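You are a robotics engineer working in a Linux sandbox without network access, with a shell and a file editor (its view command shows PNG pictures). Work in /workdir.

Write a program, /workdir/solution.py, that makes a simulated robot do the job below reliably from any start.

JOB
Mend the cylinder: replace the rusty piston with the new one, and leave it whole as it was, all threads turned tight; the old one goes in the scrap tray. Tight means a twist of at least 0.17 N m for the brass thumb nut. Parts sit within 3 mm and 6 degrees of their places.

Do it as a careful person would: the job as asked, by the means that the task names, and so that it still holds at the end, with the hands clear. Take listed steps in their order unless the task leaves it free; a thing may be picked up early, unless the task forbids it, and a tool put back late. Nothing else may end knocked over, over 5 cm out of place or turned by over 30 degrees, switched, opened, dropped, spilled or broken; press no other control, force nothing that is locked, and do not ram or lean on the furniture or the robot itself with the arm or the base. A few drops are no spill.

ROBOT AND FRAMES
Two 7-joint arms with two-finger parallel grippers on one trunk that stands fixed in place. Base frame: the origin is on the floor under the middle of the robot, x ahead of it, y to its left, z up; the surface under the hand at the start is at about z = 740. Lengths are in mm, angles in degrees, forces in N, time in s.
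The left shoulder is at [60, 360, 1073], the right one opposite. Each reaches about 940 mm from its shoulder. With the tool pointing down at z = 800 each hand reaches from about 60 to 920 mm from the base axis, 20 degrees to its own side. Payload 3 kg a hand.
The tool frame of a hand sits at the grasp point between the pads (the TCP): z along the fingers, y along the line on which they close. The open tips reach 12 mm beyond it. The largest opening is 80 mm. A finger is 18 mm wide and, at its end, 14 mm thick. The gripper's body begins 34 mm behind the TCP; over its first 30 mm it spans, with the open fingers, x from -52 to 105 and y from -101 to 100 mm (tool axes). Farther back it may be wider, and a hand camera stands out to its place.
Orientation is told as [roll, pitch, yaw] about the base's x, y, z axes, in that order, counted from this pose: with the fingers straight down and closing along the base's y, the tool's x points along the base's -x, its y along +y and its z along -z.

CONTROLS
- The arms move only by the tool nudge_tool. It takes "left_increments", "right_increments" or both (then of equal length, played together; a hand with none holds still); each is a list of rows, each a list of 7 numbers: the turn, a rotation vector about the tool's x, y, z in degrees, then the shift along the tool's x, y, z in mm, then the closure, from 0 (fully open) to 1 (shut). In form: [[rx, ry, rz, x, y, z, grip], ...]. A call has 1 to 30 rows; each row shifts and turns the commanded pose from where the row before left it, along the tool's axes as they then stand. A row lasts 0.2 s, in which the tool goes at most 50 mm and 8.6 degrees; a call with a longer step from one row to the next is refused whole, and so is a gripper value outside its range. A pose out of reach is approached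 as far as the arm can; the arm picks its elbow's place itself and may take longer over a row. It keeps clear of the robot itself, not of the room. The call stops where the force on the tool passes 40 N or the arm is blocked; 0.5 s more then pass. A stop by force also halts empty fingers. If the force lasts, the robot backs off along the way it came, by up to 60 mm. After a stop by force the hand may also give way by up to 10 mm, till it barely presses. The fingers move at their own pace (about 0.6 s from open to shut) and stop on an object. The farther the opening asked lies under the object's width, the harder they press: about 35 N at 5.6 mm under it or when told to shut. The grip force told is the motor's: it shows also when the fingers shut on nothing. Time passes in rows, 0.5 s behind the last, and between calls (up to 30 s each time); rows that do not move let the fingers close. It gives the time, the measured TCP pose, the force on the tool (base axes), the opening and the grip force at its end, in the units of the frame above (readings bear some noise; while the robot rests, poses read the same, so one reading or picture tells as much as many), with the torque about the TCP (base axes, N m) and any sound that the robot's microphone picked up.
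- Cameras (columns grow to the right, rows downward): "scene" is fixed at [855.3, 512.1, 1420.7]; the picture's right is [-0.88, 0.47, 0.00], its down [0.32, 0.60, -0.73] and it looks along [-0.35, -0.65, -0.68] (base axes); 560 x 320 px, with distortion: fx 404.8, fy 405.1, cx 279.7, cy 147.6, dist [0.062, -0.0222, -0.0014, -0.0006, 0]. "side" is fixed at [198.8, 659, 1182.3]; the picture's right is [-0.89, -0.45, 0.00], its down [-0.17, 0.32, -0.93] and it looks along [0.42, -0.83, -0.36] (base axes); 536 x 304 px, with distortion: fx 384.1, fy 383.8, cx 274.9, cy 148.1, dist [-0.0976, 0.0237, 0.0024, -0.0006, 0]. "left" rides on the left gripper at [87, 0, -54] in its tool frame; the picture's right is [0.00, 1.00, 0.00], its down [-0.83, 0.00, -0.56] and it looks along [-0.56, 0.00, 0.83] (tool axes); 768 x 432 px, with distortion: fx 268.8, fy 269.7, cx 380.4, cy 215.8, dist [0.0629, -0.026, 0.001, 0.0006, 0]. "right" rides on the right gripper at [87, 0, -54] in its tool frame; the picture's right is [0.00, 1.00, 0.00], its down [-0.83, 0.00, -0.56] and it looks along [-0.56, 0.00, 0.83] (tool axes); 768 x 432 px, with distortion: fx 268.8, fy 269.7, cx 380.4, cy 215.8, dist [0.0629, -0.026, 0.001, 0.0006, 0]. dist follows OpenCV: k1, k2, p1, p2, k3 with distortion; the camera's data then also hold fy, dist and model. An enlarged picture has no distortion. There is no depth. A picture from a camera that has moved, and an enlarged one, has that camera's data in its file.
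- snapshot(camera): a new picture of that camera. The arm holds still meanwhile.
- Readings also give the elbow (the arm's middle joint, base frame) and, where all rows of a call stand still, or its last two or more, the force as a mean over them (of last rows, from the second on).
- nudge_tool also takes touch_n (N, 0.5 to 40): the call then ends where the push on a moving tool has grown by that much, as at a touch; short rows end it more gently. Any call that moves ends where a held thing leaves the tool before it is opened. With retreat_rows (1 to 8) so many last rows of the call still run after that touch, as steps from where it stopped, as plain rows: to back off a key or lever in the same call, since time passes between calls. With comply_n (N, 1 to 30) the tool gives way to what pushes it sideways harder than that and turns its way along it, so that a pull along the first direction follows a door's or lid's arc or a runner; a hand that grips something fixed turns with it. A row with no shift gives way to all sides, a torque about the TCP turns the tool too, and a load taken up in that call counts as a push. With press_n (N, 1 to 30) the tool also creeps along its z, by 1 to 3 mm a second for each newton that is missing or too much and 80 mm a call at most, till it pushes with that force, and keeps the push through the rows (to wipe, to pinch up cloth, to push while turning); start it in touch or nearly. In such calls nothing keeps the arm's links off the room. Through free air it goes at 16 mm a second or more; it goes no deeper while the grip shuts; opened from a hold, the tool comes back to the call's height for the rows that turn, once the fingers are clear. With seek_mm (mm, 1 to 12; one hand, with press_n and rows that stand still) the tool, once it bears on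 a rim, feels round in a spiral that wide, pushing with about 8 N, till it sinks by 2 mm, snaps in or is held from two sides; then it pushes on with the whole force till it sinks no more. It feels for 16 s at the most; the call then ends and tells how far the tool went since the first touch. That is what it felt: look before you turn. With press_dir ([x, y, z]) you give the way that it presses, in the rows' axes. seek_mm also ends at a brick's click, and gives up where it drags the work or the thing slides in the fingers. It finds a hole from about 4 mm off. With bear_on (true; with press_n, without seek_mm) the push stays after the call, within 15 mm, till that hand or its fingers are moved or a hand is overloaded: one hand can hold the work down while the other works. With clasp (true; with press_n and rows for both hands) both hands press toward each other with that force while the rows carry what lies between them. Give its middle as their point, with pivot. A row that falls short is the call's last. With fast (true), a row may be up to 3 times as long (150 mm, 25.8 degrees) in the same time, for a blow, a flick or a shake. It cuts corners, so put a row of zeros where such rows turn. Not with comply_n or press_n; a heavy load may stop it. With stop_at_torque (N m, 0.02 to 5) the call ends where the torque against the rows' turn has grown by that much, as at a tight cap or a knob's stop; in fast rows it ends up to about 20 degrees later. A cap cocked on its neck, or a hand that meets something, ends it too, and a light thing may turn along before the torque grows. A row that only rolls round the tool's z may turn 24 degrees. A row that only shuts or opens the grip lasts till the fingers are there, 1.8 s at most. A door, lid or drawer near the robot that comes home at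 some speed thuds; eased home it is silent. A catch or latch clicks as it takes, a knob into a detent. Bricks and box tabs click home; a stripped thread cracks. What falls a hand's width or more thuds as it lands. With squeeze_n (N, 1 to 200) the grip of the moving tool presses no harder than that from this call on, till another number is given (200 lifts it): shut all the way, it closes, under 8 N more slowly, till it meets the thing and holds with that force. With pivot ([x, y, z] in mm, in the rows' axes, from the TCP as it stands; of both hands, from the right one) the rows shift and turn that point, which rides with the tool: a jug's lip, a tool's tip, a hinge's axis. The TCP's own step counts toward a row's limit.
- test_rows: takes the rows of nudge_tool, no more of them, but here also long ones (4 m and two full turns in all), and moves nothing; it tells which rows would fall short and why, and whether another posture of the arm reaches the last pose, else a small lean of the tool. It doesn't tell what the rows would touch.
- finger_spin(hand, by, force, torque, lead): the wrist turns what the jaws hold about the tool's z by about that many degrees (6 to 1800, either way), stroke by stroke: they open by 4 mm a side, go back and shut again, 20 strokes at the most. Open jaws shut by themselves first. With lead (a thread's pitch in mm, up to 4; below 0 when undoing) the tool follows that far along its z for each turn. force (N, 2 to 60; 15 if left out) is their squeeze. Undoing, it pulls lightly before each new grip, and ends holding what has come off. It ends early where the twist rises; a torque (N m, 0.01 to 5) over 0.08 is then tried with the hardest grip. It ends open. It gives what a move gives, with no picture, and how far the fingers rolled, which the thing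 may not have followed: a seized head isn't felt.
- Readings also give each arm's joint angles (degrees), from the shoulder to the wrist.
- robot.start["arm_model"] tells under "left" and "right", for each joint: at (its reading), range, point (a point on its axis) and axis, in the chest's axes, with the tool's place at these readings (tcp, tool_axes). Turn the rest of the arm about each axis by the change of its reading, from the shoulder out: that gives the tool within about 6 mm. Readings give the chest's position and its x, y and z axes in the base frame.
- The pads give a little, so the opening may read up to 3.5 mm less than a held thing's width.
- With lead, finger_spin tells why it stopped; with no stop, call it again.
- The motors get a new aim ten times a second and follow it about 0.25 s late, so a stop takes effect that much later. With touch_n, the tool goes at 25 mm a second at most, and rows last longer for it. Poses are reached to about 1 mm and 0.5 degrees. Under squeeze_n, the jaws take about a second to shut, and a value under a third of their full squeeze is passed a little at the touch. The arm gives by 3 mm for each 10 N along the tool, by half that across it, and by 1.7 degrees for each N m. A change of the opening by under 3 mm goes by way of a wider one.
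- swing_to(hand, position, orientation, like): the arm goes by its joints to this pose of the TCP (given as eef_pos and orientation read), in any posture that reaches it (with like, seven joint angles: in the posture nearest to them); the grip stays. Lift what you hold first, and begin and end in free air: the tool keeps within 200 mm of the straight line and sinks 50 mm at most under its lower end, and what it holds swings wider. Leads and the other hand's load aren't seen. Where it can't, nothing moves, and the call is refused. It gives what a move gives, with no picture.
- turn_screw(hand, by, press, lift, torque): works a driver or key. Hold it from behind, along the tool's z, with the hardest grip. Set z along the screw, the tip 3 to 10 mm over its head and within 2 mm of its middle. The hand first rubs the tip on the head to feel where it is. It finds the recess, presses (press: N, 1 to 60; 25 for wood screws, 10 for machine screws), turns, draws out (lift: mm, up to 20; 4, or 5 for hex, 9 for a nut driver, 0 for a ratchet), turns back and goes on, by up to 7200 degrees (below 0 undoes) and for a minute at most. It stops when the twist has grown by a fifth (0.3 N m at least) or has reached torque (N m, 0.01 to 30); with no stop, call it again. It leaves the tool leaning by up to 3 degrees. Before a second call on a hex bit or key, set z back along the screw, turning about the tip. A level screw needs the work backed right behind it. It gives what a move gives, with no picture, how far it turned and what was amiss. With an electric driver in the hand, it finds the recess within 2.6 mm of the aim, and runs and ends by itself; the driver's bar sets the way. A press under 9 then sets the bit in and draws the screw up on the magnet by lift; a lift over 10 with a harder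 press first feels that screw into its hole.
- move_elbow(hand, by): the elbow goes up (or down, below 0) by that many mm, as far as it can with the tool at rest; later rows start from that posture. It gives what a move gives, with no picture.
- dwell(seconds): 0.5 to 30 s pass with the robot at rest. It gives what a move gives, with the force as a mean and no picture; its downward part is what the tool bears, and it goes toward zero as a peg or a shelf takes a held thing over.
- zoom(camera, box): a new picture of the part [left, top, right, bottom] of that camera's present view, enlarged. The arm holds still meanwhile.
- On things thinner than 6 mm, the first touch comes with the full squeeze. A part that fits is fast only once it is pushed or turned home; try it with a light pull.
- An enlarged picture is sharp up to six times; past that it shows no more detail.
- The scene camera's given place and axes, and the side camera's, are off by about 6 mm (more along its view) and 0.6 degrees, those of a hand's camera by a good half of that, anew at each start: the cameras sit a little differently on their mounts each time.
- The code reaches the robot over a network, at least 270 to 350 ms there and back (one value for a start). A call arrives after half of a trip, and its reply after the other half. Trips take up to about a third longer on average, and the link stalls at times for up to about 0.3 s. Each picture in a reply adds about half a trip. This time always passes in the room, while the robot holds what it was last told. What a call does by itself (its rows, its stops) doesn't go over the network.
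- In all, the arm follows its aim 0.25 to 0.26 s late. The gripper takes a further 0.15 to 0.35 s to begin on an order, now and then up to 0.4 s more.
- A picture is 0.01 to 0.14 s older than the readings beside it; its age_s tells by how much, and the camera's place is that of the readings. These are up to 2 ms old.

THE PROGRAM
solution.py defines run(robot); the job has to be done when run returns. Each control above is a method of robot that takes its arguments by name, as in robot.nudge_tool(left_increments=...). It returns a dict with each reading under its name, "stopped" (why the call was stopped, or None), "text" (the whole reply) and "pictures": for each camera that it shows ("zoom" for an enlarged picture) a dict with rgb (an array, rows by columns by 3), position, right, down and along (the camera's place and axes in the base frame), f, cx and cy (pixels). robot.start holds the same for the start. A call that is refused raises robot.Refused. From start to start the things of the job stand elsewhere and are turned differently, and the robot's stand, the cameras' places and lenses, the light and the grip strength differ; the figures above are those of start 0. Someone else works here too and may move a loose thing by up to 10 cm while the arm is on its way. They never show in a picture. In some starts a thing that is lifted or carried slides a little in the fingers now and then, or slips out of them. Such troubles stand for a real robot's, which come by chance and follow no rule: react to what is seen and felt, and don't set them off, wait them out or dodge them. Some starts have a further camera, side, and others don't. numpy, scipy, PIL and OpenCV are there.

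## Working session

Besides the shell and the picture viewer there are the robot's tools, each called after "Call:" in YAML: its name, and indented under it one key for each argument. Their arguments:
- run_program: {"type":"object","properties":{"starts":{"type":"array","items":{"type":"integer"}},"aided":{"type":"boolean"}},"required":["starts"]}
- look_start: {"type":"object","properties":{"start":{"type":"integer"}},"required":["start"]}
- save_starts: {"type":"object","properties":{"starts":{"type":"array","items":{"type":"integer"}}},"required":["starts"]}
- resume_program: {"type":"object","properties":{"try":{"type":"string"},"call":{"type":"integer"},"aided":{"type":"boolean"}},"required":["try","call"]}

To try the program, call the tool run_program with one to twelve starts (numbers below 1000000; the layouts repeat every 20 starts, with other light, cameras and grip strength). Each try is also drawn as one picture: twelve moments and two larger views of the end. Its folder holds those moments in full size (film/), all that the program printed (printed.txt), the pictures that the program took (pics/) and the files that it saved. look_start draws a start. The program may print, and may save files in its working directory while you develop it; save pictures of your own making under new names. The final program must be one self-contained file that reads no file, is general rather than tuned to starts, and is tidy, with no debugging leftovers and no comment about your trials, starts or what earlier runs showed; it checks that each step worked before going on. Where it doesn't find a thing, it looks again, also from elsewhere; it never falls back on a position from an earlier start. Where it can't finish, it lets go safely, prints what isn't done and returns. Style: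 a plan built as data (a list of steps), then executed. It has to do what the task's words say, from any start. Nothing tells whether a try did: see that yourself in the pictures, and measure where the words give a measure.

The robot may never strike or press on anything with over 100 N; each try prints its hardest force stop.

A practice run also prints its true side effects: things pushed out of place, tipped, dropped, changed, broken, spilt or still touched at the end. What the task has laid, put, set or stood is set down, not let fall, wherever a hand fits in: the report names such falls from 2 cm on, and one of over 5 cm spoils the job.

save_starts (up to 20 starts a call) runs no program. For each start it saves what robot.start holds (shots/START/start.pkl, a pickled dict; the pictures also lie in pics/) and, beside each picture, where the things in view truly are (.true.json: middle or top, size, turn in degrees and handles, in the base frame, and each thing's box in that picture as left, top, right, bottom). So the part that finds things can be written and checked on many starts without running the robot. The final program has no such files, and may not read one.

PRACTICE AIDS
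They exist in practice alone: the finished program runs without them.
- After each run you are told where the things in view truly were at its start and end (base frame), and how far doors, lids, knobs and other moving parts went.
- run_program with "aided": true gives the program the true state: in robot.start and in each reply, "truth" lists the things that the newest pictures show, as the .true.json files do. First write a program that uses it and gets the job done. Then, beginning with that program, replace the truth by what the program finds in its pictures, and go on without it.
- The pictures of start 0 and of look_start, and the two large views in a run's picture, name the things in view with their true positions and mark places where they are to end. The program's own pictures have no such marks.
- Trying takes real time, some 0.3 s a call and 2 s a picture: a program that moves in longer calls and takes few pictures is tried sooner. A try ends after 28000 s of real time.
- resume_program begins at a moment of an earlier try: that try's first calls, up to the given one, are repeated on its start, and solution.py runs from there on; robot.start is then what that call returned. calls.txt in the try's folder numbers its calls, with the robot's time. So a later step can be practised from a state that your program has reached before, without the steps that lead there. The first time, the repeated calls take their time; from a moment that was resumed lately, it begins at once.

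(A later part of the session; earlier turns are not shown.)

```bash
cd /workdir && cat dev/harness.py; for s in 295 319; do echo == $s; tail -40 runs/043_start$s/log.txt | cut -c1-220; done
```

```text
# ================================================================ development harness (not part of the final program)
import pickle as _pk, base64 as _b64, zlib as _zl, traceback as _tb, builtins as _bi, time as _time
np.set_printoptions(precision=2, suppress=True, linewidth=200)
_OPT = {}
_LOG = []


def _log(*a):
    _LOG.append(" ".join(map(str, a)))


def print(*a):
    import sys
    if sys.exc_info()[0] not in (None, Setback):
        _bi.print("BUG", _tb.format_exc()[-700:])
        _log(_tb.format_exc())
    _log(*a)
    _bi.print(*a)


def _p(pose):
    if pose is None:
        return "None"
    if pose[2, 2] < -0.3:
        return f"{pose[:3, 3]} tyaw {tool_yaw(pose):.1f} lean {lean_of(pose):.1f}"
    return f"{pose[:3, 3]} yaw {yaw_of(pose):.2f} tilt {tilt_of(pose):.1f}"


class _Spy:
    def __init__(self, robot, count):
        self._r, self.count, self.start, self.Refused = robot, count, robot.start, robot.Refused
        self.truth, self.pics, self.last_truth, self.keys = {}, [], [], set()

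    def __getattr__(self, name):
        def call(**k):
            self.count += 1
            d = getattr(self._r, name)(**k)
            hand = next((h for h in ("left", "right") if f"{h}_increments" in k), None)
            if hand:
                o = {a: b for a, b in k.items() if "incr" not in a}
                g = lambda key: d.get(f"{hand}_{key}")
                _log(f"  #{self.count} t{d['time']} {hand[0]} n{len(k[hand + '_increments'])} {o or ''} p{g('eef_pos')} o{g('orientation')} "
                     f"F{g('mean force') or g('ft_force')} Tz{g('wrist_torque')[2]} op{g('opening')} J{[round(v) for v in g('joint angles')]} E{[round(v) for v in g('elbow')]}"
                     + (f" STOP {d['stopped'].replace('the force on the tool changed by as much as was asked', 'TOUCH').split('; the commanded')[0][:260]}" if d["stopped"] else ""))
                if "seek_mm" in k or _OPT.get("text") or any(w in d["text"] for w in ("crack", "thud", "click", "sound", "heard")):
                    _log("     TEXT", " | ".join(l for l in d["text"].split("\n") if not l.startswith(("left_", "right_", "chest")))[:600])
                if "crack" in d["text"]:
                    print("CRACK at", self.count)
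            else:
                _log(f"  #{self.count} {name} {k}")
                for pic in d.get("pictures", {}).values():
                    self.pics.append((self.count, k.get("camera"), {**pic, "truth": d.get("truth")}))
            if not hand:
                self.last_truth = d.get("truth") or []
            for t in d.get("truth") or []:
                if "centre" in t:
                    key = (t["name"], tuple(t["centre"]), t["tilt"], t["yaw"])
                    if not hand and key not in self.truth:
                        self.truth[key] = 1
                        _log("     TRUTH", *key)
            return d
        return call


def _dump(job):
    b = job.bench
    return dict(arm=job.arm and job.arm.name,
                arms={a.name: {**{k: v for k, v in a.__dict__.items() if k not in ("robot", "lens", "load")},
                               "lens": a.lens.__dict__} for a in job.arms},
                things={n: {k: v for k, v in t.__dict__.items() if k in ("fitted", "proud", "pose", "sure")} for n, t in b.things.items()},
                bench={k: v for k, v in b.__dict__.items() if k not in ("things", "nuts", "tray", "cover")})


def _load(state, robot):
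    job = Job.__new__(Job)
    job.bench, job.arms, job.tried = Bench(), [], []
    job.bench.__dict__.update(state["bench"])
    for n, t in state["things"].items():
        job.bench.things[n].__dict__.update(t)
    for n, d in state["arms"].items():
        a = Arm.__new__(Arm)
        job.arms.append(a)
        a.__dict__.update(d)
        a.lens = Lens.__new__(Lens)
        a.lens.__dict__.update(d["lens"])
        a.robot, a.load = robot, None
    job.arm = next((a for a in job.arms if a.name == state["arm"]), None)
    return job


def _trace(owner, name, show):
    inner = owner[name] if isinstance(owner, dict) else getattr(owner, name)

    def outer(*a, **k):
        t = _time.process_time()
        r = inner(*a, **k)
        t = _time.process_time() - t
        text = show(r, *a)
        if text is not None:
            _log(f"     {name}:", text, f"({t:.1f}s)" if t > 1 else "")
        return r
    owner.__setitem__(name, outer) if isinstance(owner, dict) else setattr(owner, name, outer)


def _ld(load):
    return f"hold {load.hold.centre} short {load.hold.short} exact {load.exact} grip turn {turn_of(load.grip @ FINGERS_DOWN)}"


_trace(globals(), "fit_cameras", lambda r, seen, c: f"n{len(seen)} " + " ".join(f"{k} {v[:3, 3]} {turn_of(v)}" for k, v in r[0].items()) + f" cyl {_p(r[1])} miss {r[2]:.2f}")
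_trace(globals(), "fit_plate", lambda r, v, pl, g, *a: f"{pl[0]} {_p(r)}" + ("" if r is None else f" d {r[:2, 3] - g[:2, 3]} {yaw_of(r) - yaw_of(g):.2f}"))
_trace(globals(), "fit_outline", lambda r, kind, seen, g, sp, *a: None if sp[3] > 30 or sp[5] > 30 else f"{kind.colour} n{len(seen)} {_p(r[0])} miss {r[1]:.2f} d {r[0][:3, 3] - g[:3, 3]}")
_trace(globals(), "measure", lambda r, kind, seen, *a: f"{kind.colour} n{len(seen)} {_p(r)}" + ("" if r is None else f" axis {r[:3, 2]}"))
_trace(Bench, "candidates", lambda r, b, t, v: f"{t.name} " + " ".join(str(p.round()) for p in r))
_trace(Bench, "settle", lambda r, b, t, p: f"{t.name} fitted {t.fitted} proud {t.proud:.1f} {_p(t.pose)}")
_trace(Bench, "take_in", lambda r, b, v: "; ".join(f"{t.name} {t.pose[:3, 3].round()}{'' if t.sure else '?'}" for t in r))
_trace(Job, "see_grip", lambda r, job: f"{r[:3, 3]} vs grip {job.load.grip[:3, 3]} turn {turn_of(inverse(job.load.grip) @ r)}")
_trace(Planner, "pick", lambda r, pl, place, a: f"{pl.thing.name} -> {place}: " + (f"{r[0].name} {_p(r[2])} {_ld(r[1])}" if r else "None"))
_trace(Job, "carry", lambda r, job, *a: _p(r))
_trace(Job, "turn", lambda r, job, nut, *a: f"{r[0]:.1f} {'STOPPED' * r[1]} proud {nut.proud:.2f} twist {job.arm.twist:.2f}")
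_trace(Job, "leave_nut", lambda r, job, nut: f"{nut.name} seen {r:.2f} reckoned {nut.proud:.2f}")


def run(robot):
    first, count = 0, 0
    if "state" in _OPT:
        first, count, state = _pk.loads(_zl.decompress(_b64.b64decode(_OPT["state"])))
    spy = _OPT["spy"] = _Spy(robot, count)
    job = _load(state, spy) if "state" in _OPT else Job(spy)
    try:
        if "before" in _OPT:
            _OPT["before"](job)
        for index, step in list(enumerate(PLAN))[first:_OPT.get("until")]:
            if index in _OPT.get("skip", ()):
                continue
            _log(f"STEP {index} at call {spy.count}: {step.words}")
            _pk.dump((index, spy.count, _dump(job)), open(f"state_{index}.pkl", "wb"))
            if not carry_out(job, step):
                job.give_up()
                print("Not done from", step.words)
                return
        _pk.dump((index + 1, spy.count, _dump(job)), open(f"state_{index + 1}.pkl", "wb"))
        if "after" in _OPT:
            _OPT["after"](job)
        print("FINISHED at call", spy.count)
    except Exception:
        print(_tb.format_exc())
    finally:
        _pk.dump(spy.pics, open("pics.pkl", "wb"))
        open("log.txt", "w").write("\n".join(_LOG) + "\n")
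== 295
  #144 t349.4 r n12  p[558.0, -210.6, 909.7] o[-0.2, -0.2, -36.5] F[-0.1, -0.8, -0.7] Tz0.0 op33.5 J[15, 9, 2, 133, -1, 38, 54] E[187, -320, 1371]
  #145 zoom {'camera': 'right', 'box': [295, 136, 462, 285]}
  #146 t352.1 r n7  p[551.3, -241.0, 909.0] o[0.0, -0.1, 13.8] F[0.2, 0.0, 0.2] Tz-0.01 op33.5 J[9, 8, 5, 136, -1, 36, 1] E[176, -338, 1374]
  #147 zoom {'camera': 'right', 'box': [294, 137, 461, 286]}
  #148 t354.9 r n7  p[570.1, -266.5, 910.1] o[0.0, 0.0, 63.7] F[-0.1, 0.3, 0.1] Tz0.01 op33.5 J[2, 9, 8, 133, -2, 38, -52] E[189, -346, 1373]
  #149 zoom {'camera': 'right', 'box': [295, 139, 460, 287]}
     fit_outline: rust n3 [ 587.69 -232.26  756.99] yaw 0.00 tilt 0.0 miss 0.15 d [ 0.    0.05 12.98] 
     measure: rust n3 [ 587.69 -232.26  756.99] yaw 0.00 tilt 0.0 axis [0. 0. 1.] 
     settle: rusty piston fitted False proud 0.0 [ 587.69 -232.26  756.  ] yaw 101.59 tilt 0.0 
STEP 7 at call 149: fit the new piston
  #150 t358.0 r n9  p[433.8, -41.9, 1010.1] o[0.0, 0.2, 40.0] F[0.3, -0.5, 0.4] Tz-0.02 op33.5 J[18, -6, 22, 134, 3, 51, -2] E[94, -315, 1394]
  #151 snapshot {'camera': 'right'}
     fit_plate: 80.0 [527.56  38.23 752.  ] yaw 101.93 tilt 0.0 d [-1.29  0.25] 0.34 
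     take_in: first nut [ 441. -110.  752.]; second nut [579. 211. 752.]; cover [ 439. -210.  752.]; scrap tray [ 586. -235.  752.]; rusty piston [ 588. -232.  756.]; new piston [710. 171. 758.] 
     pick: new piston -> cylinder: left [716.31 168.64 767.52] tyaw -3.8 lean 16.3 hold (0, 0, 8.5) short 6.0 exact False grip turn [ 0. 70.  0.] (2.1s)
  #152 t365.0 r n16  p[349.7, -480.3, 1098.2] o[0.1, 0.2, 0.1] F[0.8, 0.2, -0.3] Tz0.02 op33.5 J[-11, -45, -10, 154, -8, 71, -16] E[-108, -344, 1352]
  #153 t366.6 l n1  p[353.6, 480.7, 1102.5] o[0.0, 0.3, -0.1] F[0.16, -0.07, -0.08] Tz-0.01 op57.8 J[11, -50, -28, 152, -21, 76, -2] E[-123, 434, 1336]
  #154 t372.2 l n20  p[715.1, 167.7, 822.9] o[13.2, -9.8, -4.9] F[-0.2, 0.7, 0.8] Tz0.0 op57.8 J[31, 41, -14, 100, -11, 34, 26] E[300, 237, 1258]
  #155 zoom {'camera': 'left', 'box': [278, 152, 444, 291]}
     fit_outline: blue n1 [710.2  170.59 757.64] yaw -10.04 tilt 61.0 miss 1.46 d [ 0.12 -0.64  0.  ] 
  #156 t375.4 l n9 {'touch_n': 6.0} p[717.1, 169.1, 780.2] o[13.4, -9.4, -4.9] F[0.4, -0.5, -0.1] Tz0.0 op57.8 J[30, 46, -13, 98, -11, 32, 27] E[316, 232, 1232]
  #157 t376.8 l n3 {'touch_n': 6.0} p[716.5, 168.4, 768.6] o[13.2, -9.8, -4.8] F[0.2, 0.5, 0.1] Tz0.0 op57.8 J[30, 48, -13, 98, -11, 30, 27] E[318, 231, 1225]
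  #158 t378.9 l n1 {'squeeze_n': 200.0} p[716.5, 168.6, 768.7] o[13.1, -9.9, -4.8] F[-0.04, 0.14, -0.01] Tz0.01 op38.3 J[30, 48, -13, 98, -11, 30, 27] E[320, 230, 1226]
  #159 t380.4 l n3 {'touch_n': 9.0} p[714.4, 166.7, 777.2] o[13.1, -9.9, -4.8] F[-0.3, 0.0, -1.0] Tz0.02 op38.3 J[31, 46, -14, 99, -11, 30, 28] E[312, 232, 1233]
SKEW -1
Setback while trying to fit the new piston: the hands cannot pass on the new piston.
Setback while trying to fit the new piston: the left hand cannot bring the new piston to the mat.
Setback while trying to fit the new piston: the left hand cannot bring the new piston to the mat.
Setback while trying to fit the new piston: the left hand cannot bring the new piston to the mat.
Setback while trying to fit the new piston: the left hand cannot bring the new piston to the mat.
Setback while trying to fit the new piston: the left hand cannot bring the new piston to the mat.
Setback while trying to fit the new piston: the left hand cannot bring the new piston to the mat.
Setback while trying to fit the new piston: the left hand cannot bring the new piston to the mat.
Setback while trying to fit the new piston: the left hand cannot bring the new piston to the mat.
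Setback while trying to fit the new piston: the left hand cannot bring the new piston to the mat.
While stopping: the left hand cannot bring the new piston to the mat
  #160 t386.8 l n13 {'touch_n': 4.0} p[715.1, 166.6, 768.6] o[13.1, -9.8, -4.8] F[-0.1, 0.1, -0.7] Tz0.02 op38.3 J[30, 48, -13, 98, -11, 30, 28] E[318, 235, 1226] STOP stopped in row 5 (left hand): TOUCH
  #161 t388.2 l n1  p[715.1, 166.7, 768.6] o[13.1, -9.9, -4.8] F[0.2, 0.28, -0.12] Tz0.01 op58.3 J[30, 48, -13, 98, -11, 30, 28] E[318, 235, 1226]
  #162 t393.5 l n22  p[350.9, 478.8, 1102.3] o[0.0, 0.1, -0.3] F[-0.7, -0.1, -0.2] Tz-0.01 op58.3 J[11, -51, -27, 153, -22, 76, -2] E[-124, 434, 1330]
Not done from fit the new piston
== 319
  #149 t344.3 r n12  p[574.8, -306.0, 908.8] o[-0.1, -0.2, -47.5] F[0.4, 1.0, -0.2] Tz-0.01 op33.6 J[-36, 12, 42, 133, -14, 38, 63] E[196, -390, 1369]
  #150 zoom {'camera': 'right', 'box': [297, 136, 467, 287]}
  #151 t347.0 r n7  p[562.6, -333.3, 911.2] o[0.1, 0.0, 3.7] F[-0.1, -0.8, -0.3] Tz0.0 op33.6 J[-45, 10, 48, 136, -13, 38, 8] E[182, -394, 1370]
  #152 zoom {'camera': 'right', 'box': [296, 138, 462, 287]}
  #153 t349.8 r n7  p[577.4, -361.5, 909.6] o[0.0, 0.2, 53.1] F[-0.3, 0.4, 0.2] Tz-0.02 op33.6 J[-54, 16, 54, 133, -20, 40, -39] E[196, -431, 1365]
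  #154 zoom {'camera': 'right', 'box': [296, 139, 464, 289]}
     fit_outline: rust n3 [ 599.54 -331.6   757.55] yaw 0.00 tilt 0.0 miss 0.24 d [ 0.05  0.01 13.23] 
     measure: rust n3 [ 599.54 -331.6   757.55] yaw 0.00 tilt 0.0 axis [0. 0. 1.] 
     settle: rusty piston fitted False proud 0.0 [ 599.54 -331.6   756.  ] yaw -111.78 tilt 0.0 
STEP 7 at call 154: fit the new piston
  #155 t352.9 r n8  p[400.5, -193.0, 1010.4] o[0.2, -0.1, 25.7] F[0.9, 0.1, -0.3] Tz0.0 op33.6 J[-30, -42, 54, 152, 38, 62, -30] E[-61, -214, 1341]
  #156 snapshot {'camera': 'right'}
     fit_plate: 80.0 [ 513.43 -138.08  752.  ] yaw -111.81 tilt 0.0 d [-0.85  0.21] -0.03 
     take_in: first nut [580.  30. 752.]; second nut [478.  50. 752.]; cover [560. 151. 752.]; scrap tray [ 600. -331.  752.]; rusty piston [ 600. -332.  756.]; new piston [712. -42. 757.] 
     pick: new piston -> cylinder: right [719.83 -42.15 762.05] tyaw 2.4 lean 4.2 hold (0, 0, 8.5) short 1.0 exact False grip turn [ 0. 65.  0.] (1.7s)
  #157 t356.7 r n1  p[400.4, -193.0, 1010.3] o[0.3, 0.0, 25.7] F[0.07, 0.0, 0.1] Tz0.01 op57.8 J[-30, -42, 54, 152, 38, 62, -30] E[-57, -215, 1341]
  #158 t360.8 r n16  p[721.9, -42.6, 816.6] o[0.0, -4.2, 2.5] F[-0.4, -0.5, 0.2] Tz0.02 op57.8 J[-119, -63, 132, 80, 51, 55, 0] E[264, -123, 1167]
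  #159 zoom {'camera': 'right', 'box': [300, 164, 463, 298]}
     fit_outline: blue n1 [712.99 -42.63 756.9 ] yaw 2.41 tilt 60.8 miss 0.97 d [ 0.5  -0.17  0.  ] 
  #160 t363.9 r n9 {'touch_n': 6.0} p[719.7, -42.0, 775.5] o[0.0, -4.2, 2.5] F[1.3, -0.2, -0.1] Tz-0.01 op57.8 J[-120, -67, 134, 79, 53, 53, -1] E[269, -120, 1145]
  #161 t365.3 r n3 {'touch_n': 6.0} p[721.0, -41.4, 762.6] o[0.0, -4.2, 2.5] F[0.2, -0.9, 0.0] Tz0.01 op57.8 J[-121, -69, 134, 78, 53, 52, -1] E[274, -120, 1137]
  #162 t366.3 r n1 {'touch_n': 6.0} p[720.0, -42.0, 762.5] o[0.0, -4.2, 2.5] F[-0.8, 0.0, -0.2] Tz-0.02 op57.8 J[-121, -68, 134, 78, 54, 52, -1] E[272, -121, 1138]
  #163 t368.2 r n1 {'squeeze_n': 200.0} p[720.0, -41.9, 762.6] o[0.0, -4.2, 2.2] F[0.06, 0.01, -0.05] Tz0.02 op38.0 J[-121, -68, 134, 78, 54, 52, -1] E[272, -121, 1138]
  #164 t369.6 r n3 {'touch_n': 9.0} p[719.5, -42.3, 771.0] o[0.0, -4.1, 2.2] F[-0.4, -0.1, -1.0] Tz-0.02 op38.0 J[-120, -68, 134, 79, 53, 52, -1] E[269, -117, 1142]
SKEW -1
Setback while trying to fit the new piston: the hands cannot pass on the new piston.
Setback while trying to fit the new piston: the right hand cannot bring the new piston to the mat.
Setback while trying to fit the new piston: the right hand cannot bring the new piston to the mat.
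Setback while trying to fit the new piston: the right hand cannot bring the new piston to the mat.
Setback while trying to fit the new piston: the right hand cannot bring the new piston to the mat.
Setback while trying to fit the new piston: the right hand cannot bring the new piston to the mat.
Setback while trying to fit the new piston: the right hand cannot bring the new piston to the mat.
Setback while trying to fit the new piston: the right hand cannot bring the new piston to the mat.
Setback while trying to fit the new piston: the right hand cannot bring the new piston to the mat.
Setback while trying to fit the new piston: the right hand cannot bring the new piston to the mat.
While stopping: the right hand cannot bring the new piston to the mat
  #165 t375.7 r n11 {'touch_n': 4.0} p[719.2, -43.3, 762.7] o[0.0, -4.2, 2.2] F[-0.1, -0.1, 0.3] Tz0.0 op38.0 J[-121, -68, 134, 78, 54, 52, -1] E[271, -120, 1137] STOP stopped in row 5 (right hand): TOUCH
  #166 t376.9 r n1  p[719.2, -43.2, 762.7] o[0.0, -4.2, 2.2] F[0.31, -0.16, 0.16] Tz0.02 op57.9 J[-121, -68, 134, 78, 54, 52, -1] E[271, -120, 1137]
  #167 t382.9 r n26  p[347.6, -477.8, 1099.6] o[-0.1, 0.0, -0.1] F[-0.8, -0.1, 0.1] Tz0.01 op57.9 J[-55, -51, 27, 154, 22, 75, -43] E[-23, -175, 1327]
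Not done from fit the new piston
```

```bash
cd /workdir && for s in 315; do echo == $s; awk '/^STEP 7/{f=1} f' runs/043_start$s/log.txt | grep -v "zoom\|snapshot" | cut -c1-250 | head -90; done
```

```text
== 315
STEP 7 at call 193: fit the new piston
  #194 t414.6 r n9  p[432.5, -40.7, 1010.8] o[-0.3, -0.3, 40.4] F[0.0, -0.5, 0.0] Tz-0.01 op33.7 J[19, -6, 22, 135, 2, 51, -2] E[91, -315, 1396]
     fit_plate: 80.0 [529.02  39.15 752.  ] yaw 101.75 tilt 0.0 d [0.11 0.5 ] 0.19 
     take_in: first nut [ 438. -130.  752.]; second nut [582. 211. 752.]; cover [479. 190. 752.]; scrap tray [ 586. -234.  752.]; rusty piston [ 589. -232.  756.]; new piston [709. 170. 759.] 
     pick: new piston -> cylinder: left [715.37 168.64 768.13] tyaw -9.7 lean 9.6 hold (0, 0, 8.5) short 6.0 exact False grip turn [ 0. 75.  0.] (2.0s)
  #196 t421.2 r n16  p[348.9, -481.8, 1097.3] o[0.5, 0.0, -0.3] F[0.2, -1.8, 0.0] Tz-0.03 op33.7 J[-10, -45, -11, 154, -8, 71, -15] E[-109, -345, 1353]
  #197 t423.1 l n1  p[347.9, 480.3, 1100.2] o[0.2, 0.3, -0.5] F[-0.03, -0.06, -0.02] Tz-0.05 op57.6 J[23, -57, -36, 152, -30, 81, 6] E[-128, 491, 1303]
  #198 t427.9 l n20  p[712.8, 171.8, 820.9] o[0.1, -9.5, -9.7] F[0.4, 0.0, 1.5] Tz0.01 op57.6 J[42, 43, -28, 103, 32, 32, -13] E[285, 205, 1252]
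     fit_outline: blue n1 [707.4  170.89 758.68] yaw -9.73 tilt 65.4 miss 1.36 d [-1.34  1.12  0.  ] 
  #200 t430.8 l n8 {'touch_n': 6.0} p[716.3, 166.8, 784.2] o[0.2, -9.5, -9.6] F[0.2, 0.1, -0.7] Tz-0.03 op57.6 J[41, 48, -25, 100, 34, 30, -14] E[298, 199, 1227]
  #201 t432.4 l n4 {'touch_n': 6.0} p[713.3, 169.5, 768.9] o[-0.2, -9.8, -9.6] F[1.2, 0.2, 0.0] Tz-0.03 op57.6 J[40, 49, -24, 100, 35, 27, -15] E[303, 203, 1222]
  #202 t434.1 l n1 {'squeeze_n': 200.0} p[713.2, 169.4, 768.9] o[-0.2, -9.8, -9.6] F[0.1, -0.01, 0.09] Tz0.0 op38.0 J[40, 49, -24, 100, 35, 27, -15] E[303, 203, 1222]
  #203 t435.5 l n3 {'touch_n': 9.0} p[712.5, 170.2, 777.8] o[-0.2, -9.8, -9.6] F[0.1, 0.2, -1.0] Tz0.0 op38.0 J[40, 48, -24, 101, 34, 28, -14] E[299, 203, 1229]
SKEW -1
  #204 t441.0 l n18  p[439.0, 98.0, 1181.3] o[0.0, 0.2, -90.2] F[1.3, 0.8, -2.0] Tz-0.02 op38.0 J[64, -20, -25, 122, -9, 77, -48] E[72, 410, 1396]
  #205 t442.0 r n1  p[349.2, -481.3, 1097.4] o[0.2, 0.0, -0.3] F[0.44, 0.14, -0.1] Tz-0.02 op33.7 J[-10, -46, -11, 154, -8, 71, -15] E[-108, -346, 1354]
  #206 t446.4 r n18  p[439.0, -255.2, 1238.6] o[0.1, -38.2, 90.2] F[-0.6, 0.9, 0.3] Tz0.0 op33.7 J[29, -36, -23, 132, 25, 77, -86] E[-35, -449, 1372]
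  #207 t449.9 l n13  p[440.8, -71.0, 1050.6] o[-0.1, -38.8, -89.9] F[0.1, 0.4, -1.3] Tz-0.01 op38.0 J[99, -4, -53, 133, 50, 30, -85] E[123, 321, 1393]
  #208 t451.7 r n5  p[441.7, -119.9, 1144.7] o[-0.2, -38.2, 90.1] F[-0.3, -0.3, 0.4] Tz-0.02 op33.7 J[36, -28, -13, 142, 36, 54, -85] E[8, -422, 1389]
  #209 t453.9 r n7 {'touch_n': 6.0} p[442.0, -98.0, 1117.7] o[0.5, -38.3, 89.6] F[-0.4, 0.1, -0.1] Tz0.0 op33.7 J[38, -25, -12, 144, 39, 49, -87] E[27, -412, 1393]
  #210 t455.4 r n3 {'touch_n': 6.0} p[440.7, -92.0, 1107.4] o[-0.3, -38.3, 90.0] F[-0.9, 0.2, 0.0] Tz-0.01 op33.7 J[39, -24, -12, 144, 40, 47, -88] E[28, -405, 1396]
  #211 t456.8 r n1 {'squeeze_n': 200.0} p[440.7, -92.0, 1107.6] o[-0.3, -38.2, 90.0] F[-0.25, 0.19, -0.02] Tz-0.01 op0.0 J[39, -24, -12, 144, 40, 47, -88] E[28, -405, 1396]
  #212 t458.4 r n1  p[440.7, -92.0, 1107.6] o[-0.3, -38.2, 90.0] F[0.02, 0.06, 0.0] Tz0.02 op58.4 J[39, -24, -12, 144, 40, 47, -88] E[28, -405, 1396]
  #213 t462.0 r n14  p[440.7, -257.2, 1239.4] o[0.1, -0.2, 90.0] F[0.4, -0.8, 1.0] Tz-0.02 op58.4 J[25, -29, -7, 123, -3, 86, -71] E[-12, -403, 1389]
  #214 t465.7 l n14  p[440.5, 95.1, 1185.4] o[-0.2, 0.0, -89.8] F[0.1, -0.6, -1.9] Tz0.02 op38.0 J[65, -20, -26, 120, -8, 78, -48] E[75, 411, 1396]
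  #215 t469.3 r n14  p[351.8, -479.8, 1101.6] o[0.2, 0.1, 0.0] F[0.6, 0.1, 0.1] Tz-0.02 op58.4 J[-9, -45, -11, 153, -8, 72, -15] E[-108, -347, 1353]
  #216 t473.8 l n18  p[626.9, 194.8, 832.6] o[0.1, -0.2, -60.1] F[-0.3, -0.8, -0.7] Tz-0.02 op38.0 J[46, 32, -30, 118, 26, 37, -62] E[249, 222, 1302]
     carry: [621.44 201.7  767.57] yaw -59.90 tilt 53.0 
  #217 t476.7 l n11 {'touch_n': 4.0} p[621.3, 199.0, 788.3] o[-0.2, -0.1, -59.8] F[1.0, 0.4, -1.9] Tz-0.01 op38.0 J[43, 37, -26, 117, 30, 32, -64] E[267, 219, 1281]
  #218 t478.9 l n19 {'touch_n': 3.0} p[623.5, 198.7, 781.7] o[-0.2, -0.1, -59.8] F[0.5, -0.5, -0.7] Tz0.04 op38.0 J[42, 38, -25, 117, 30, 32, -64] E[270, 216, 1276] STOP stopped in row 7 (left hand): TOUCH
  #219 t480.3 l n1  p[623.5, 198.7, 781.7] o[-0.3, 0.4, -59.8] F[-0.06, -0.25, 0.16] Tz0.01 op57.8 J[43, 38, -26, 116, 30, 33, -64] E[271, 214, 1273]
  #220 t481.7 l n3  p[623.1, 198.4, 836.6] o[-0.3, 0.4, -59.8] F[0.9, 0.1, 0.1] Tz0.01 op57.8 J[46, 31, -29, 118, 25, 37, -60] E[246, 229, 1306]
Setback while trying to fit the new piston: the right hand missed the new piston.
  #221 t483.3 l n4  p[622.2, 198.2, 912.7] o[-0.3, 0.4, -59.8] F[0.0, 0.1, 0.2] Tz0.0 op57.8 J[48, 22, -34, 118, 17, 45, -55] E[216, 254, 1340]
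  #222 t485.5 l n7  p[430.2, 108.5, 1009.2] o[-0.2, -0.3, -34.3] F[-0.3, -0.3, 0.9] Tz0.01 op57.8 J[64, -14, -30, 142, -9, 50, 7] E[93, 389, 1397]
     TRUTH new piston (653.0, 156.0, 765.0) 101 104.0
     fit_plate: 80.0 [529.07  38.58 752.  ] yaw 101.53 tilt 0.0 d [ 0.16 -0.07] -0.02 
     take_in: first nut [ 438. -130.  752.]; second nut [582. 211. 752.]; cover [479. 190. 752.]; scrap tray [ 588. -234.  752.]; new piston [647. 189. 752.]? 
  #224 t488.5 l n8  p[531.0, 139.1, 1008.5] o[0.1, 0.0, 23.9] F[-0.4, 0.1, -0.8] Tz0.02 op57.8 J[55, 0, -30, 129, 0, 52, 49] E[136, 326, 1389]
     candidates: new piston  
  #226 t492.0 l n11  p[577.5, 291.7, 1009.7] o[-0.3, -0.2, -56.4] F[0.3, 0.5, 0.1] Tz-0.01 op57.8 J[45, 0, -38, 128, 0, 52, -49] E[140, 352, 1391]
     candidates: new piston [635. 188. 773.] 
  #228 t495.9 l n12  p[600.5, 165.4, 909.2] o[0.3, -0.3, 33.5] F[0.4, 0.4, -0.1] Tz-0.01 op57.8 J[55, 21, -36, 121, 17, 43, 42] E[204, 241, 1344]
  #230 t498.6 l n7  p[594.6, 198.9, 908.9] o[-0.1, 0.0, -16.9] F[0.8, -0.2, -0.4] Tz-0.01 op57.8 J[44, 17, -28, 125, 12, 41, -9] E[201, 275, 1352]
  #232 t501.4 l n7  p[618.2, 225.1, 912.1] o[-0.2, 0.2, -66.6] F[-0.1, 0.4, -0.4] Tz0.02 op57.8 J[36, 18, -23, 121, 10, 42, -60] E[215, 285, 1349]
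     fit_outline: blue n3 [636.05 187.2  763.22] yaw 0.00 tilt 0.0 miss 1.89 d [ 1.13 -0.97 -1.55] 
     measure: blue n3 [630.26 195.83 774.87] yaw -58.60 tilt 101.7 axis [ 0.51 -0.84 -0.2 ] (1.2s)
     settle: new piston fitted False proud 0.0 [630.26 195.83 774.87] yaw -58.60 tilt 101.7 
     pick: new piston -> cylinder: left [650.2  163.17 769.46] tyaw -58.6 lean 1.7 hold (0, 0, 39.0) short 2.5 exact False grip turn [  0. 100.   0.] (2.1s)
  #234 t507.0 l n1  p[618.0, 225.0, 911.9] o[-0.2, 0.2, -66.4] F[0.04, 0.05, -0.23] Tz-0.01 op29.9 J[36, 18, -23, 121, 10, 42, -60] E[215, 285, 1349]
  #235 t509.0 l n6  p[648.2, 162.5, 823.4] o[0.1, 1.6, -58.7] F[0.5, -0.3, 0.1] Tz0.02 op29.9 J[37, 35, -19, 110, 16, 39, -50] E[272, 232, 1288]
     fit_outline: blue n1 [630.1  195.82 774.87] yaw -58.60 tilt 101.7 miss 0.19 d [-0.16 -0.01  0.  ] 
  #237 t512.0 l n9 {'touch_n': 6.0} p[650.7, 164.1, 784.1] o[0.1, 1.6, -58.7] F[0.1, 0.3, 0.2] Tz-0.01 op29.9 J[35, 40, -17, 108, 17, 35, -51] E[288, 230, 1264]
  #238 t513.4 l n3 {'touch_n': 6.0} p[650.1, 164.2, 769.9] o[0.2, 1.6, -58.7] F[-0.4, -0.5, -0.4] Tz-0.02 op29.9 J[35, 42, -16, 108, 17, 34, -51] E[294, 226, 1255]
  #239 t514.4 l n1 {'touch_n': 6.0} p[650.2, 164.2, 770.3] o[0.2, 1.6, -58.7] F[0.8, 0.2, -0.9] Tz0.01 op29.9 J[35, 42, -16, 108, 17, 34, -51] E[294, 226, 1255]
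  #240 t515.5 l n1 {'touch_n': 6.0} p[649.8, 162.6, 769.2] o[-0.4, 2.1, -58.2] F[-0.8, -0.6, 1.0] Tz0.01 op29.9 J[35, 42, -16, 107, 17, 35, -50] E[294, 225, 1255]
  #241 t516.7 l n1 {'squeeze_n': 200.0} p[649.9, 162.7, 769.4] o[-0.4, 2.1, -58.3] F[0.14, 0.05, 0.17] Tz0.0 op11.0 J[35, 42, -16, 107, 17, 35, -50] E[293, 227, 1257]
  #242 t518.2 l n3 {'touch_n': 9.0} p[650.6, 162.3, 778.1] o[-0.4, 2.0, -58.2] F[0.6, 0.0, -1.3] Tz-0.03 op11.0 J[35, 41, -16, 108, 17, 36, -50] E[289, 226, 1258]
  #243 t523.2 l n15  p[439.8, 120.4, 1158.3] o[0.2, -0.1, -90.2] F[-0.7, 0.6, -0.9] Tz0.02 op8.4 J[50, -21, -16, 127, -6, 73, -53] E[52, 402, 1395]
  #244 t524.6 r n1  p[351.8, -479.0, 1101.8] o[0.0, 0.1, 0.3] F[0.08, -0.25, -0.05] Tz-0.02 op34.3 J[-9, -45, -11, 153, -8, 72, -15] E[-105, -347, 1353]
  #245 t528.4 r n15  p[440.2, -287.7, 1179.3] o[40.5, -32.9, 32.6] F[0.3, -1.1, 1.0] Tz-0.01 op34.3 J[20, -34, -26, 141, 37, 76, -58] E[-32, -432, 1380]
  #246 t532.3 l n15  p[438.0, -66.9, 1051.0] o[-0.2, -50.1, -89.7] F[-0.4, -0.6, -2.1] Tz-0.01 op8.3 J[93, -5, -48, 134, 73, 31, -106] E[120, 327, 1392]
  #247 t534.4 r n6  p[439.4, -126.4, 1097.5] o[39.7, -32.5, 33.2] F[-0.6, -0.8, 0.4] Tz0.02 op34.3 J[32, -25, -13, 148, 55, 52, -60] E[19, -408, 1393]
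  #248 t536.3 r n6 {'touch_n': 6.0} p[438.0, -106.8, 1080.5] o[40.4, -32.5, 32.8] F[-0.4, 0.5, 0.2] Tz0.02 op34.3 J[34, -22, -12, 149, 60, 50, -62] E[30, -401, 1396]
  #249 t538.0 r n4 {'touch_n': 6.0} p[438.0, -93.1, 1070.9] o[40.0, -32.8, 32.7] F[0.3, 0.5, 0.0] Tz-0.03 op34.3 J[36, -21, -11, 148, 62, 47, -64] E[40, -392, 1396]
  #250 t539.4 r n1 {'squeeze_n': 200.0} p[438.1, -93.2, 1070.7] o[40.0, -32.8, 32.7] F[-0.09, -0.03, -0.05] Tz0.0 op0.0 J[36, -21, -11, 148, 62, 47, -64] E[40, -392, 1396]
  #251 t541.0 r n1  p[438.2, -93.2, 1070.8] o[40.0, -32.8, 32.7] F[-0.2, 0.19, 0.11] Tz0.03 op33.9 J[36, -21, -11, 148, 62, 47, -64] E[40, -392, 1396]
  #252 t545.2 r n17  p[440.1, -289.4, 1177.5] o[-0.2, -0.1, 44.8] F[0.3, -0.1, 0.1] Tz-0.01 op33.9 J[12, -32, -1, 134, -1, 78, -34] E[-33, -380, 1387]
  #253 t549.4 l n16  p[441.7, 117.3, 1160.4] o[0.2, -0.2, -90.1] F[0.3, -0.2, -1.2] Tz-0.06 op8.3 J[50, -20, -15, 126, -5, 73, -53] E[52, 401, 1400]
  #254 t552.0 r n9  p[350.9, -478.2, 1098.3] o[0.4, 0.1, 0.2] F[-0.2, -0.1, 0.6] Tz-0.04 op33.9 J[-10, -45, -11, 154, -8, 71, -15] E[-106, -345, 1353]
  #255 t556.4 l n18  p[622.0, -90.7, 841.8] o[0.7, -1.5, -90.2] F[-2.3, -9.6, 31.6] Tz0.06 op8.5 J[48, 46, -12, 85, 12, 48, -58] E[263, 161, 1235]
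Setback while trying to fit the new piston: the left arm did not get where it was going.
  #256 move_elbow {'hand': 'left', 'by': 150}
     TRUTH new piston (620.0, -80.0, 801.0) 33 -74.0
     TRUTH rusty piston (589.0, -233.0, 803.0) 0 -77.0
  #257 t560.1 l n9  p[620.1, -87.7, 986.5] o[-0.1, 0.1, -90.1] F[0.2, 0.2, -1.9] Tz0.01 op8.4 J[48, 35, -12, 81, 8, 65, -56] E[237, 190, 1286]
  #258 move_elbow {'hand': 'left', 'by': 150}
     TRUTH new piston (620.0, -80.0, 944.0) 28 -75.0
  #259 t562.4 l n2  p[618.5, -85.5, 1011.5] o[-0.1, 0.1, -90.1] F[0.0, -0.2, -1.6] Tz0.02 op8.4 J[48, 34, -12, 80, 7, 67, -55] E[234, 191, 1292]
  #260 t567.0 l n19  p[351.6, 482.4, 1097.3] o[-0.1, -0.3, 0.0] F[0.7, 0.4, -1.6] Tz0.02 op8.4 J[13, -52, -30, 153, -24, 75, 0] E[-128, 450, 1324]
  #261 swing_to {'hand': 'left', 'position': [350.0, 480.0, 1100.0], 'orientation': [0, 0, 0], 'like': [6.5, -17.8, 6.9, 137.3, 2.4, 60.5, 11.9]}
     TRUTH new piston (342.0, 479.0, 1057.0) 27 14.0
  #262 t572.9 l n12  p[440.9, 121.1, 1159.4] o[-0.3, 0.2, -89.7] F[0.1, 1.0, -1.2] Tz-0.02 op8.3 J[28, -20, 4, 126, 1, 74, -59] E[31, 364, 1396]
  #263 t573.9 r n1  p[351.3, -478.0, 1098.2] o[0.2, 0.2, 0.4] F[-0.22, -0.22, 0.3] Tz0.01 op33.9 J[-10, -45, -11, 154, -8, 71, -15] E[-105, -348, 1353]
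  #264 t577.9 r n15  p[439.6, -288.9, 1180.7] o[39.6, -32.8, 32.8] F[-0.2, -0.6, -0.8] Tz0.0 op33.9 J[20, -34, -26, 141, 37, 76, -58] E[-38, -430, 1374]
  #265 t582.4 l n15  p[440.5, -72.4, 1049.1] o[-0.1, -49.9, -90.1] F[0.3, -0.4, -1.5] Tz-0.03 op8.3 J[52, -2, -8, 133, 76, 34, -107] E[112, 311, 1390]
  #266 t584.4 r n6  p[442.3, -133.8, 1097.5] o[40.1, -32.6, 32.6] F[0.1, 0.6, 1.0] Tz0.01 op33.9 J[31, -25, -14, 148, 55, 53, -60] E[17, -407, 1395]
  #267 t586.6 r n7 {'touch_n': 6.0} p[438.9, -110.1, 1076.2] o[40.8, -33.0, 32.3] F[-0.1, -0.3, -0.1] Tz0.0 op33.9 J[34, -22, -12, 149, 61, 49, -64] E[30, -400, 1393]
  #268 t588.0 r n3 {'touch_n': 6.0} p[440.5, -98.8, 1067.9] o[40.2, -33.0, 32.6] F[-0.4, 0.8, 0.3] Tz0.0 op33.9 J[35, -20, -11, 149, 62, 48, -65] E[43, -395, 1395]
  #269 t589.4 r n1 {'squeeze_n': 200.0} p[440.6, -99.0, 1068.0] o[40.2, -32.6, 32.3] F[-0.2, 0.1, -0.03] Tz-0.02 op0.2 J[35, -20, -11, 149, 62, 47, -64] E[39, -394, 1397]
```

```bash
cd /workdir && for s in 299; do echo == $s; awk '/^SKEW/{f=1} f' runs/043_start$s/log.txt | grep -v "zoom\|snapshot" | cut -c1-210 | head -36; done
```

```text
== 299
SKEW 1
  #158 t382.1 r n18  p[460.1, -187.9, 1172.0] o[0.1, -0.2, 89.8] F[-0.1, -0.6, -0.9] Tz0.03 op37.9 J[-98, 36, 133, 126, -26, 81, -44] E[103, -511, 1362]
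  #159 t384.2 l n1  p[350.6, 480.1, 1099.5] o[0.2, 0.1, 0.0] F[-0.03, 0.14, -0.02] Tz0.0 op34.0 J[1, -47, -20, 154, -15, 73, -8] E[-122, 390, 1342]
  #160 t389.0 l n19  p[460.2, 211.6, 1219.5] o[0.2, -43.4, -90.3] F[0.0, -0.9, 0.4] Tz0.01 op34.0 J[45, -36, -33, 135, 25, 66, -83] E[-1, 485, 1370]
  #161 t392.7 r n14  p[460.0, -10.6, 1049.3] o[0.0, -43.6, 89.9] F[-0.3, -0.7, -1.4] Tz-0.02 op37.9 J[-65, 43, 100, 143, -14, 21, -49] E[220, -514, 1314]
  #162 t394.6 l n5  p[460.9, 64.0, 1127.0] o[-0.1, -43.4, -90.1] F[-0.1, 0.0, 0.7] Tz-0.04 op34.0 J[57, -22, -27, 140, 41, 44, -87] E[65, 421, 1394]
  #163 t396.6 l n6 {'touch_n': 6.0} p[459.7, 43.2, 1107.2] o[0.0, -43.4, -90.1] F[-0.4, 0.1, -0.2] Tz-0.02 op34.0 J[59, -18, -27, 140, 45, 41, -89] E[78, 406, 1395]
  #164 t398.4 l n4 {'touch_n': 6.0} p[460.5, 33.7, 1094.4] o[0.0, -43.4, -90.0] F[0.8, -0.4, 0.1] Tz0.02 op34.0 J[60, -16, -27, 139, 48, 40, -91] E[85, 396, 1395]
  #165 t399.9 l n1 {'squeeze_n': 200.0} p[460.2, 33.3, 1094.2] o[0.0, -43.4, -89.6] F[0.26, -0.18, -0.03] Tz0.03 op0.1 J[60, -16, -27, 140, 48, 39, -91] E[82, 396, 1398]
  #166 t401.6 l n1  p[460.3, 33.3, 1094.2] o[-0.1, -43.4, -89.6] F[-0.18, -0.3, 0.12] Tz0.0 op58.1 J[60, -16, -27, 140, 48, 39, -91] E[82, 396, 1398]
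  #167 t405.4 l n15  p[460.3, 212.1, 1219.5] o[0.3, -0.2, -89.9] F[0.7, -0.2, -1.2] Tz0.0 op58.1 J[38, -25, -14, 122, -6, 82, -64] E[24, 415, 1397]
  #168 t409.3 r n15  p[460.1, -186.3, 1174.6] o[0.2, 0.1, 89.9] F[-0.5, 0.1, -1.4] Tz-0.01 op37.9 J[-98, 36, 133, 125, -25, 82, -44] E[101, -504, 1365]
  #169 t413.1 l n14  p[349.5, 480.6, 1100.2] o[-0.2, 0.1, 0.0] F[-0.5, 0.0, 1.0] Tz0.0 op58.1 J[0, -47, -19, 153, -15, 73, -9] E[-119, 389, 1342]
  #170 t417.9 r n19  p[673.4, -27.6, 825.1] o[-0.2, 0.4, 150.2] F[0.0, 0.5, 0.0] Tz-0.01 op37.9 J[-9, 58, 48, 88, -49, 57, -96] E[363, -346, 1195]
     carry: [679.74 -33.05 771.47] yaw 150.09 tilt 87.1 
  #171 t420.9 r n11 {'touch_n': 4.0} p[673.1, -28.9, 782.8] o[0.4, 0.0, 150.2] F[0.2, -0.1, -0.9] Tz-0.02 op37.9 J[-7, 62, 46, 86, -51, 55, -96] E[368, -338, 1171]
  #172 t423.4 r n20 {'touch_n': 3.0} p[673.7, -28.4, 774.3] o[0.4, 0.0, 149.7] F[-0.1, -0.2, -0.7] Tz0.01 op37.9 J[-6, 62, 45, 86, -51, 54, -95] E[370, -338, 1166] STOP stopped in row 8 (right hand): TOUCH
  #173 t425.1 r n1  p[673.7, -28.4, 774.3] o[0.4, 0.0, 149.7] F[-0.05, -0.13, -0.28] Tz0.01 op58.0 J[-6, 62, 45, 86, -51, 54, -95] E[370, -338, 1166]
  #174 t426.5 r n3  p[673.3, -28.8, 828.5] o[0.4, 0.0, 149.6] F[-0.1, 0.0, -0.3] Tz0.0 op58.0 J[-8, 57, 48, 88, -48, 57, -96] E[361, -344, 1196]
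Setback while trying to fit the new piston: the left hand missed the new piston.
  #175 t428.4 r n5  p[673.0, -28.1, 911.3] o[0.4, 0.0, 149.6] F[-0.2, -0.2, -0.1] Tz-0.02 op58.0 J[-11, 50, 52, 88, -42, 64, -99] E[340, -349, 1240]
  #176 t432.5 r n16  p[402.5, -193.9, 1011.2] o[0.1, -0.2, 25.9] F[-0.5, 1.0, 0.0] Tz0.01 op58.0 J[-28, -40, 52, 152, 36, 60, -28] E[-52, -226, 1345]
     TRUTH new piston (630.0, -3.0, 765.0) 101 75.0
     fit_plate: 80.0 [ 514.73 -137.82  752.  ] yaw -111.91 tilt 0.0 d [0.27 0.56] 0.04 
     take_in: first nut [581.  30. 752.]; second nut [479.  50. 752.]; scrap tray [ 601. -331.  752.]; rusty piston [ 601. -328.  752.]?; new piston [678. -12. 752.]? 
  #178 t435.8 r n8  p[553.9, 11.6, 1007.8] o[-0.2, 0.3, -10.6] F[-0.6, 0.0, 0.2] Tz0.02 op58.0 J[-82, -38, 108, 105, 39, 67, 23] E[108, -135, 1305]
     candidates: new piston  
  #180 t439.6 r n11  p[633.8, -131.1, 1010.8] o[0.0, 0.0, 69.6] F[0.2, 0.1, -0.2] Tz-0.01 op58.0 J[-104, -28, 119, 106, 28, 62, -66] E[178, -201, 1332]
     candidates: new piston [660. -22. 775.] 
  #182 t443.5 r n12  p[622.2, -7.5, 909.1] o[-0.1, -0.2, -21.0] F[0.4, -0.8, -0.4] Tz0.01 op58.0 J[-98, -51, 118, 97, 50, 63, 25] E[169, -102, 1243]
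  #184 t446.3 r n7  p[623.7, -42.2, 910.6] o[0.1, 0.0, 29.9] F[-0.6, 0.7, -0.2] Tz-0.02 op58.0 J[-103, -44, 124, 102, 42, 58, -26] E[181, -130, 1271]
  #186 t449.2 r n7  p[651.5, -62.4, 909.9] o[0.2, 0.0, 79.5] F[-0.6, -0.5, 0.0] Tz0.02 op58.0 J[-113, -41, 133, 99, 36, 56, -74] E[214, -156, 1279]
     fit_outline: blue n3 [659.45 -19.68 762.83] yaw 0.00 tilt 0.0 miss 3.49 d [-1.49  2.49 -3.53] 
     measure: blue n3 [668.64 -25.69 775.19] yaw 150.12 tilt 102.0 axis [-0.85  0.49 -0.21] (1.5s)
     settle: new piston fitted False proud 0.0 [668.64 -25.69 775.19] yaw 150.12 tilt 102.0 
     pick: new piston -> cylinder: right [661.25 -21.44 779.42] tyaw 150.1 lean 2.0 hold (0, 0, 8.5) short 6.0 exact False grip turn [  0. 100.   0.] (2.4s)
```

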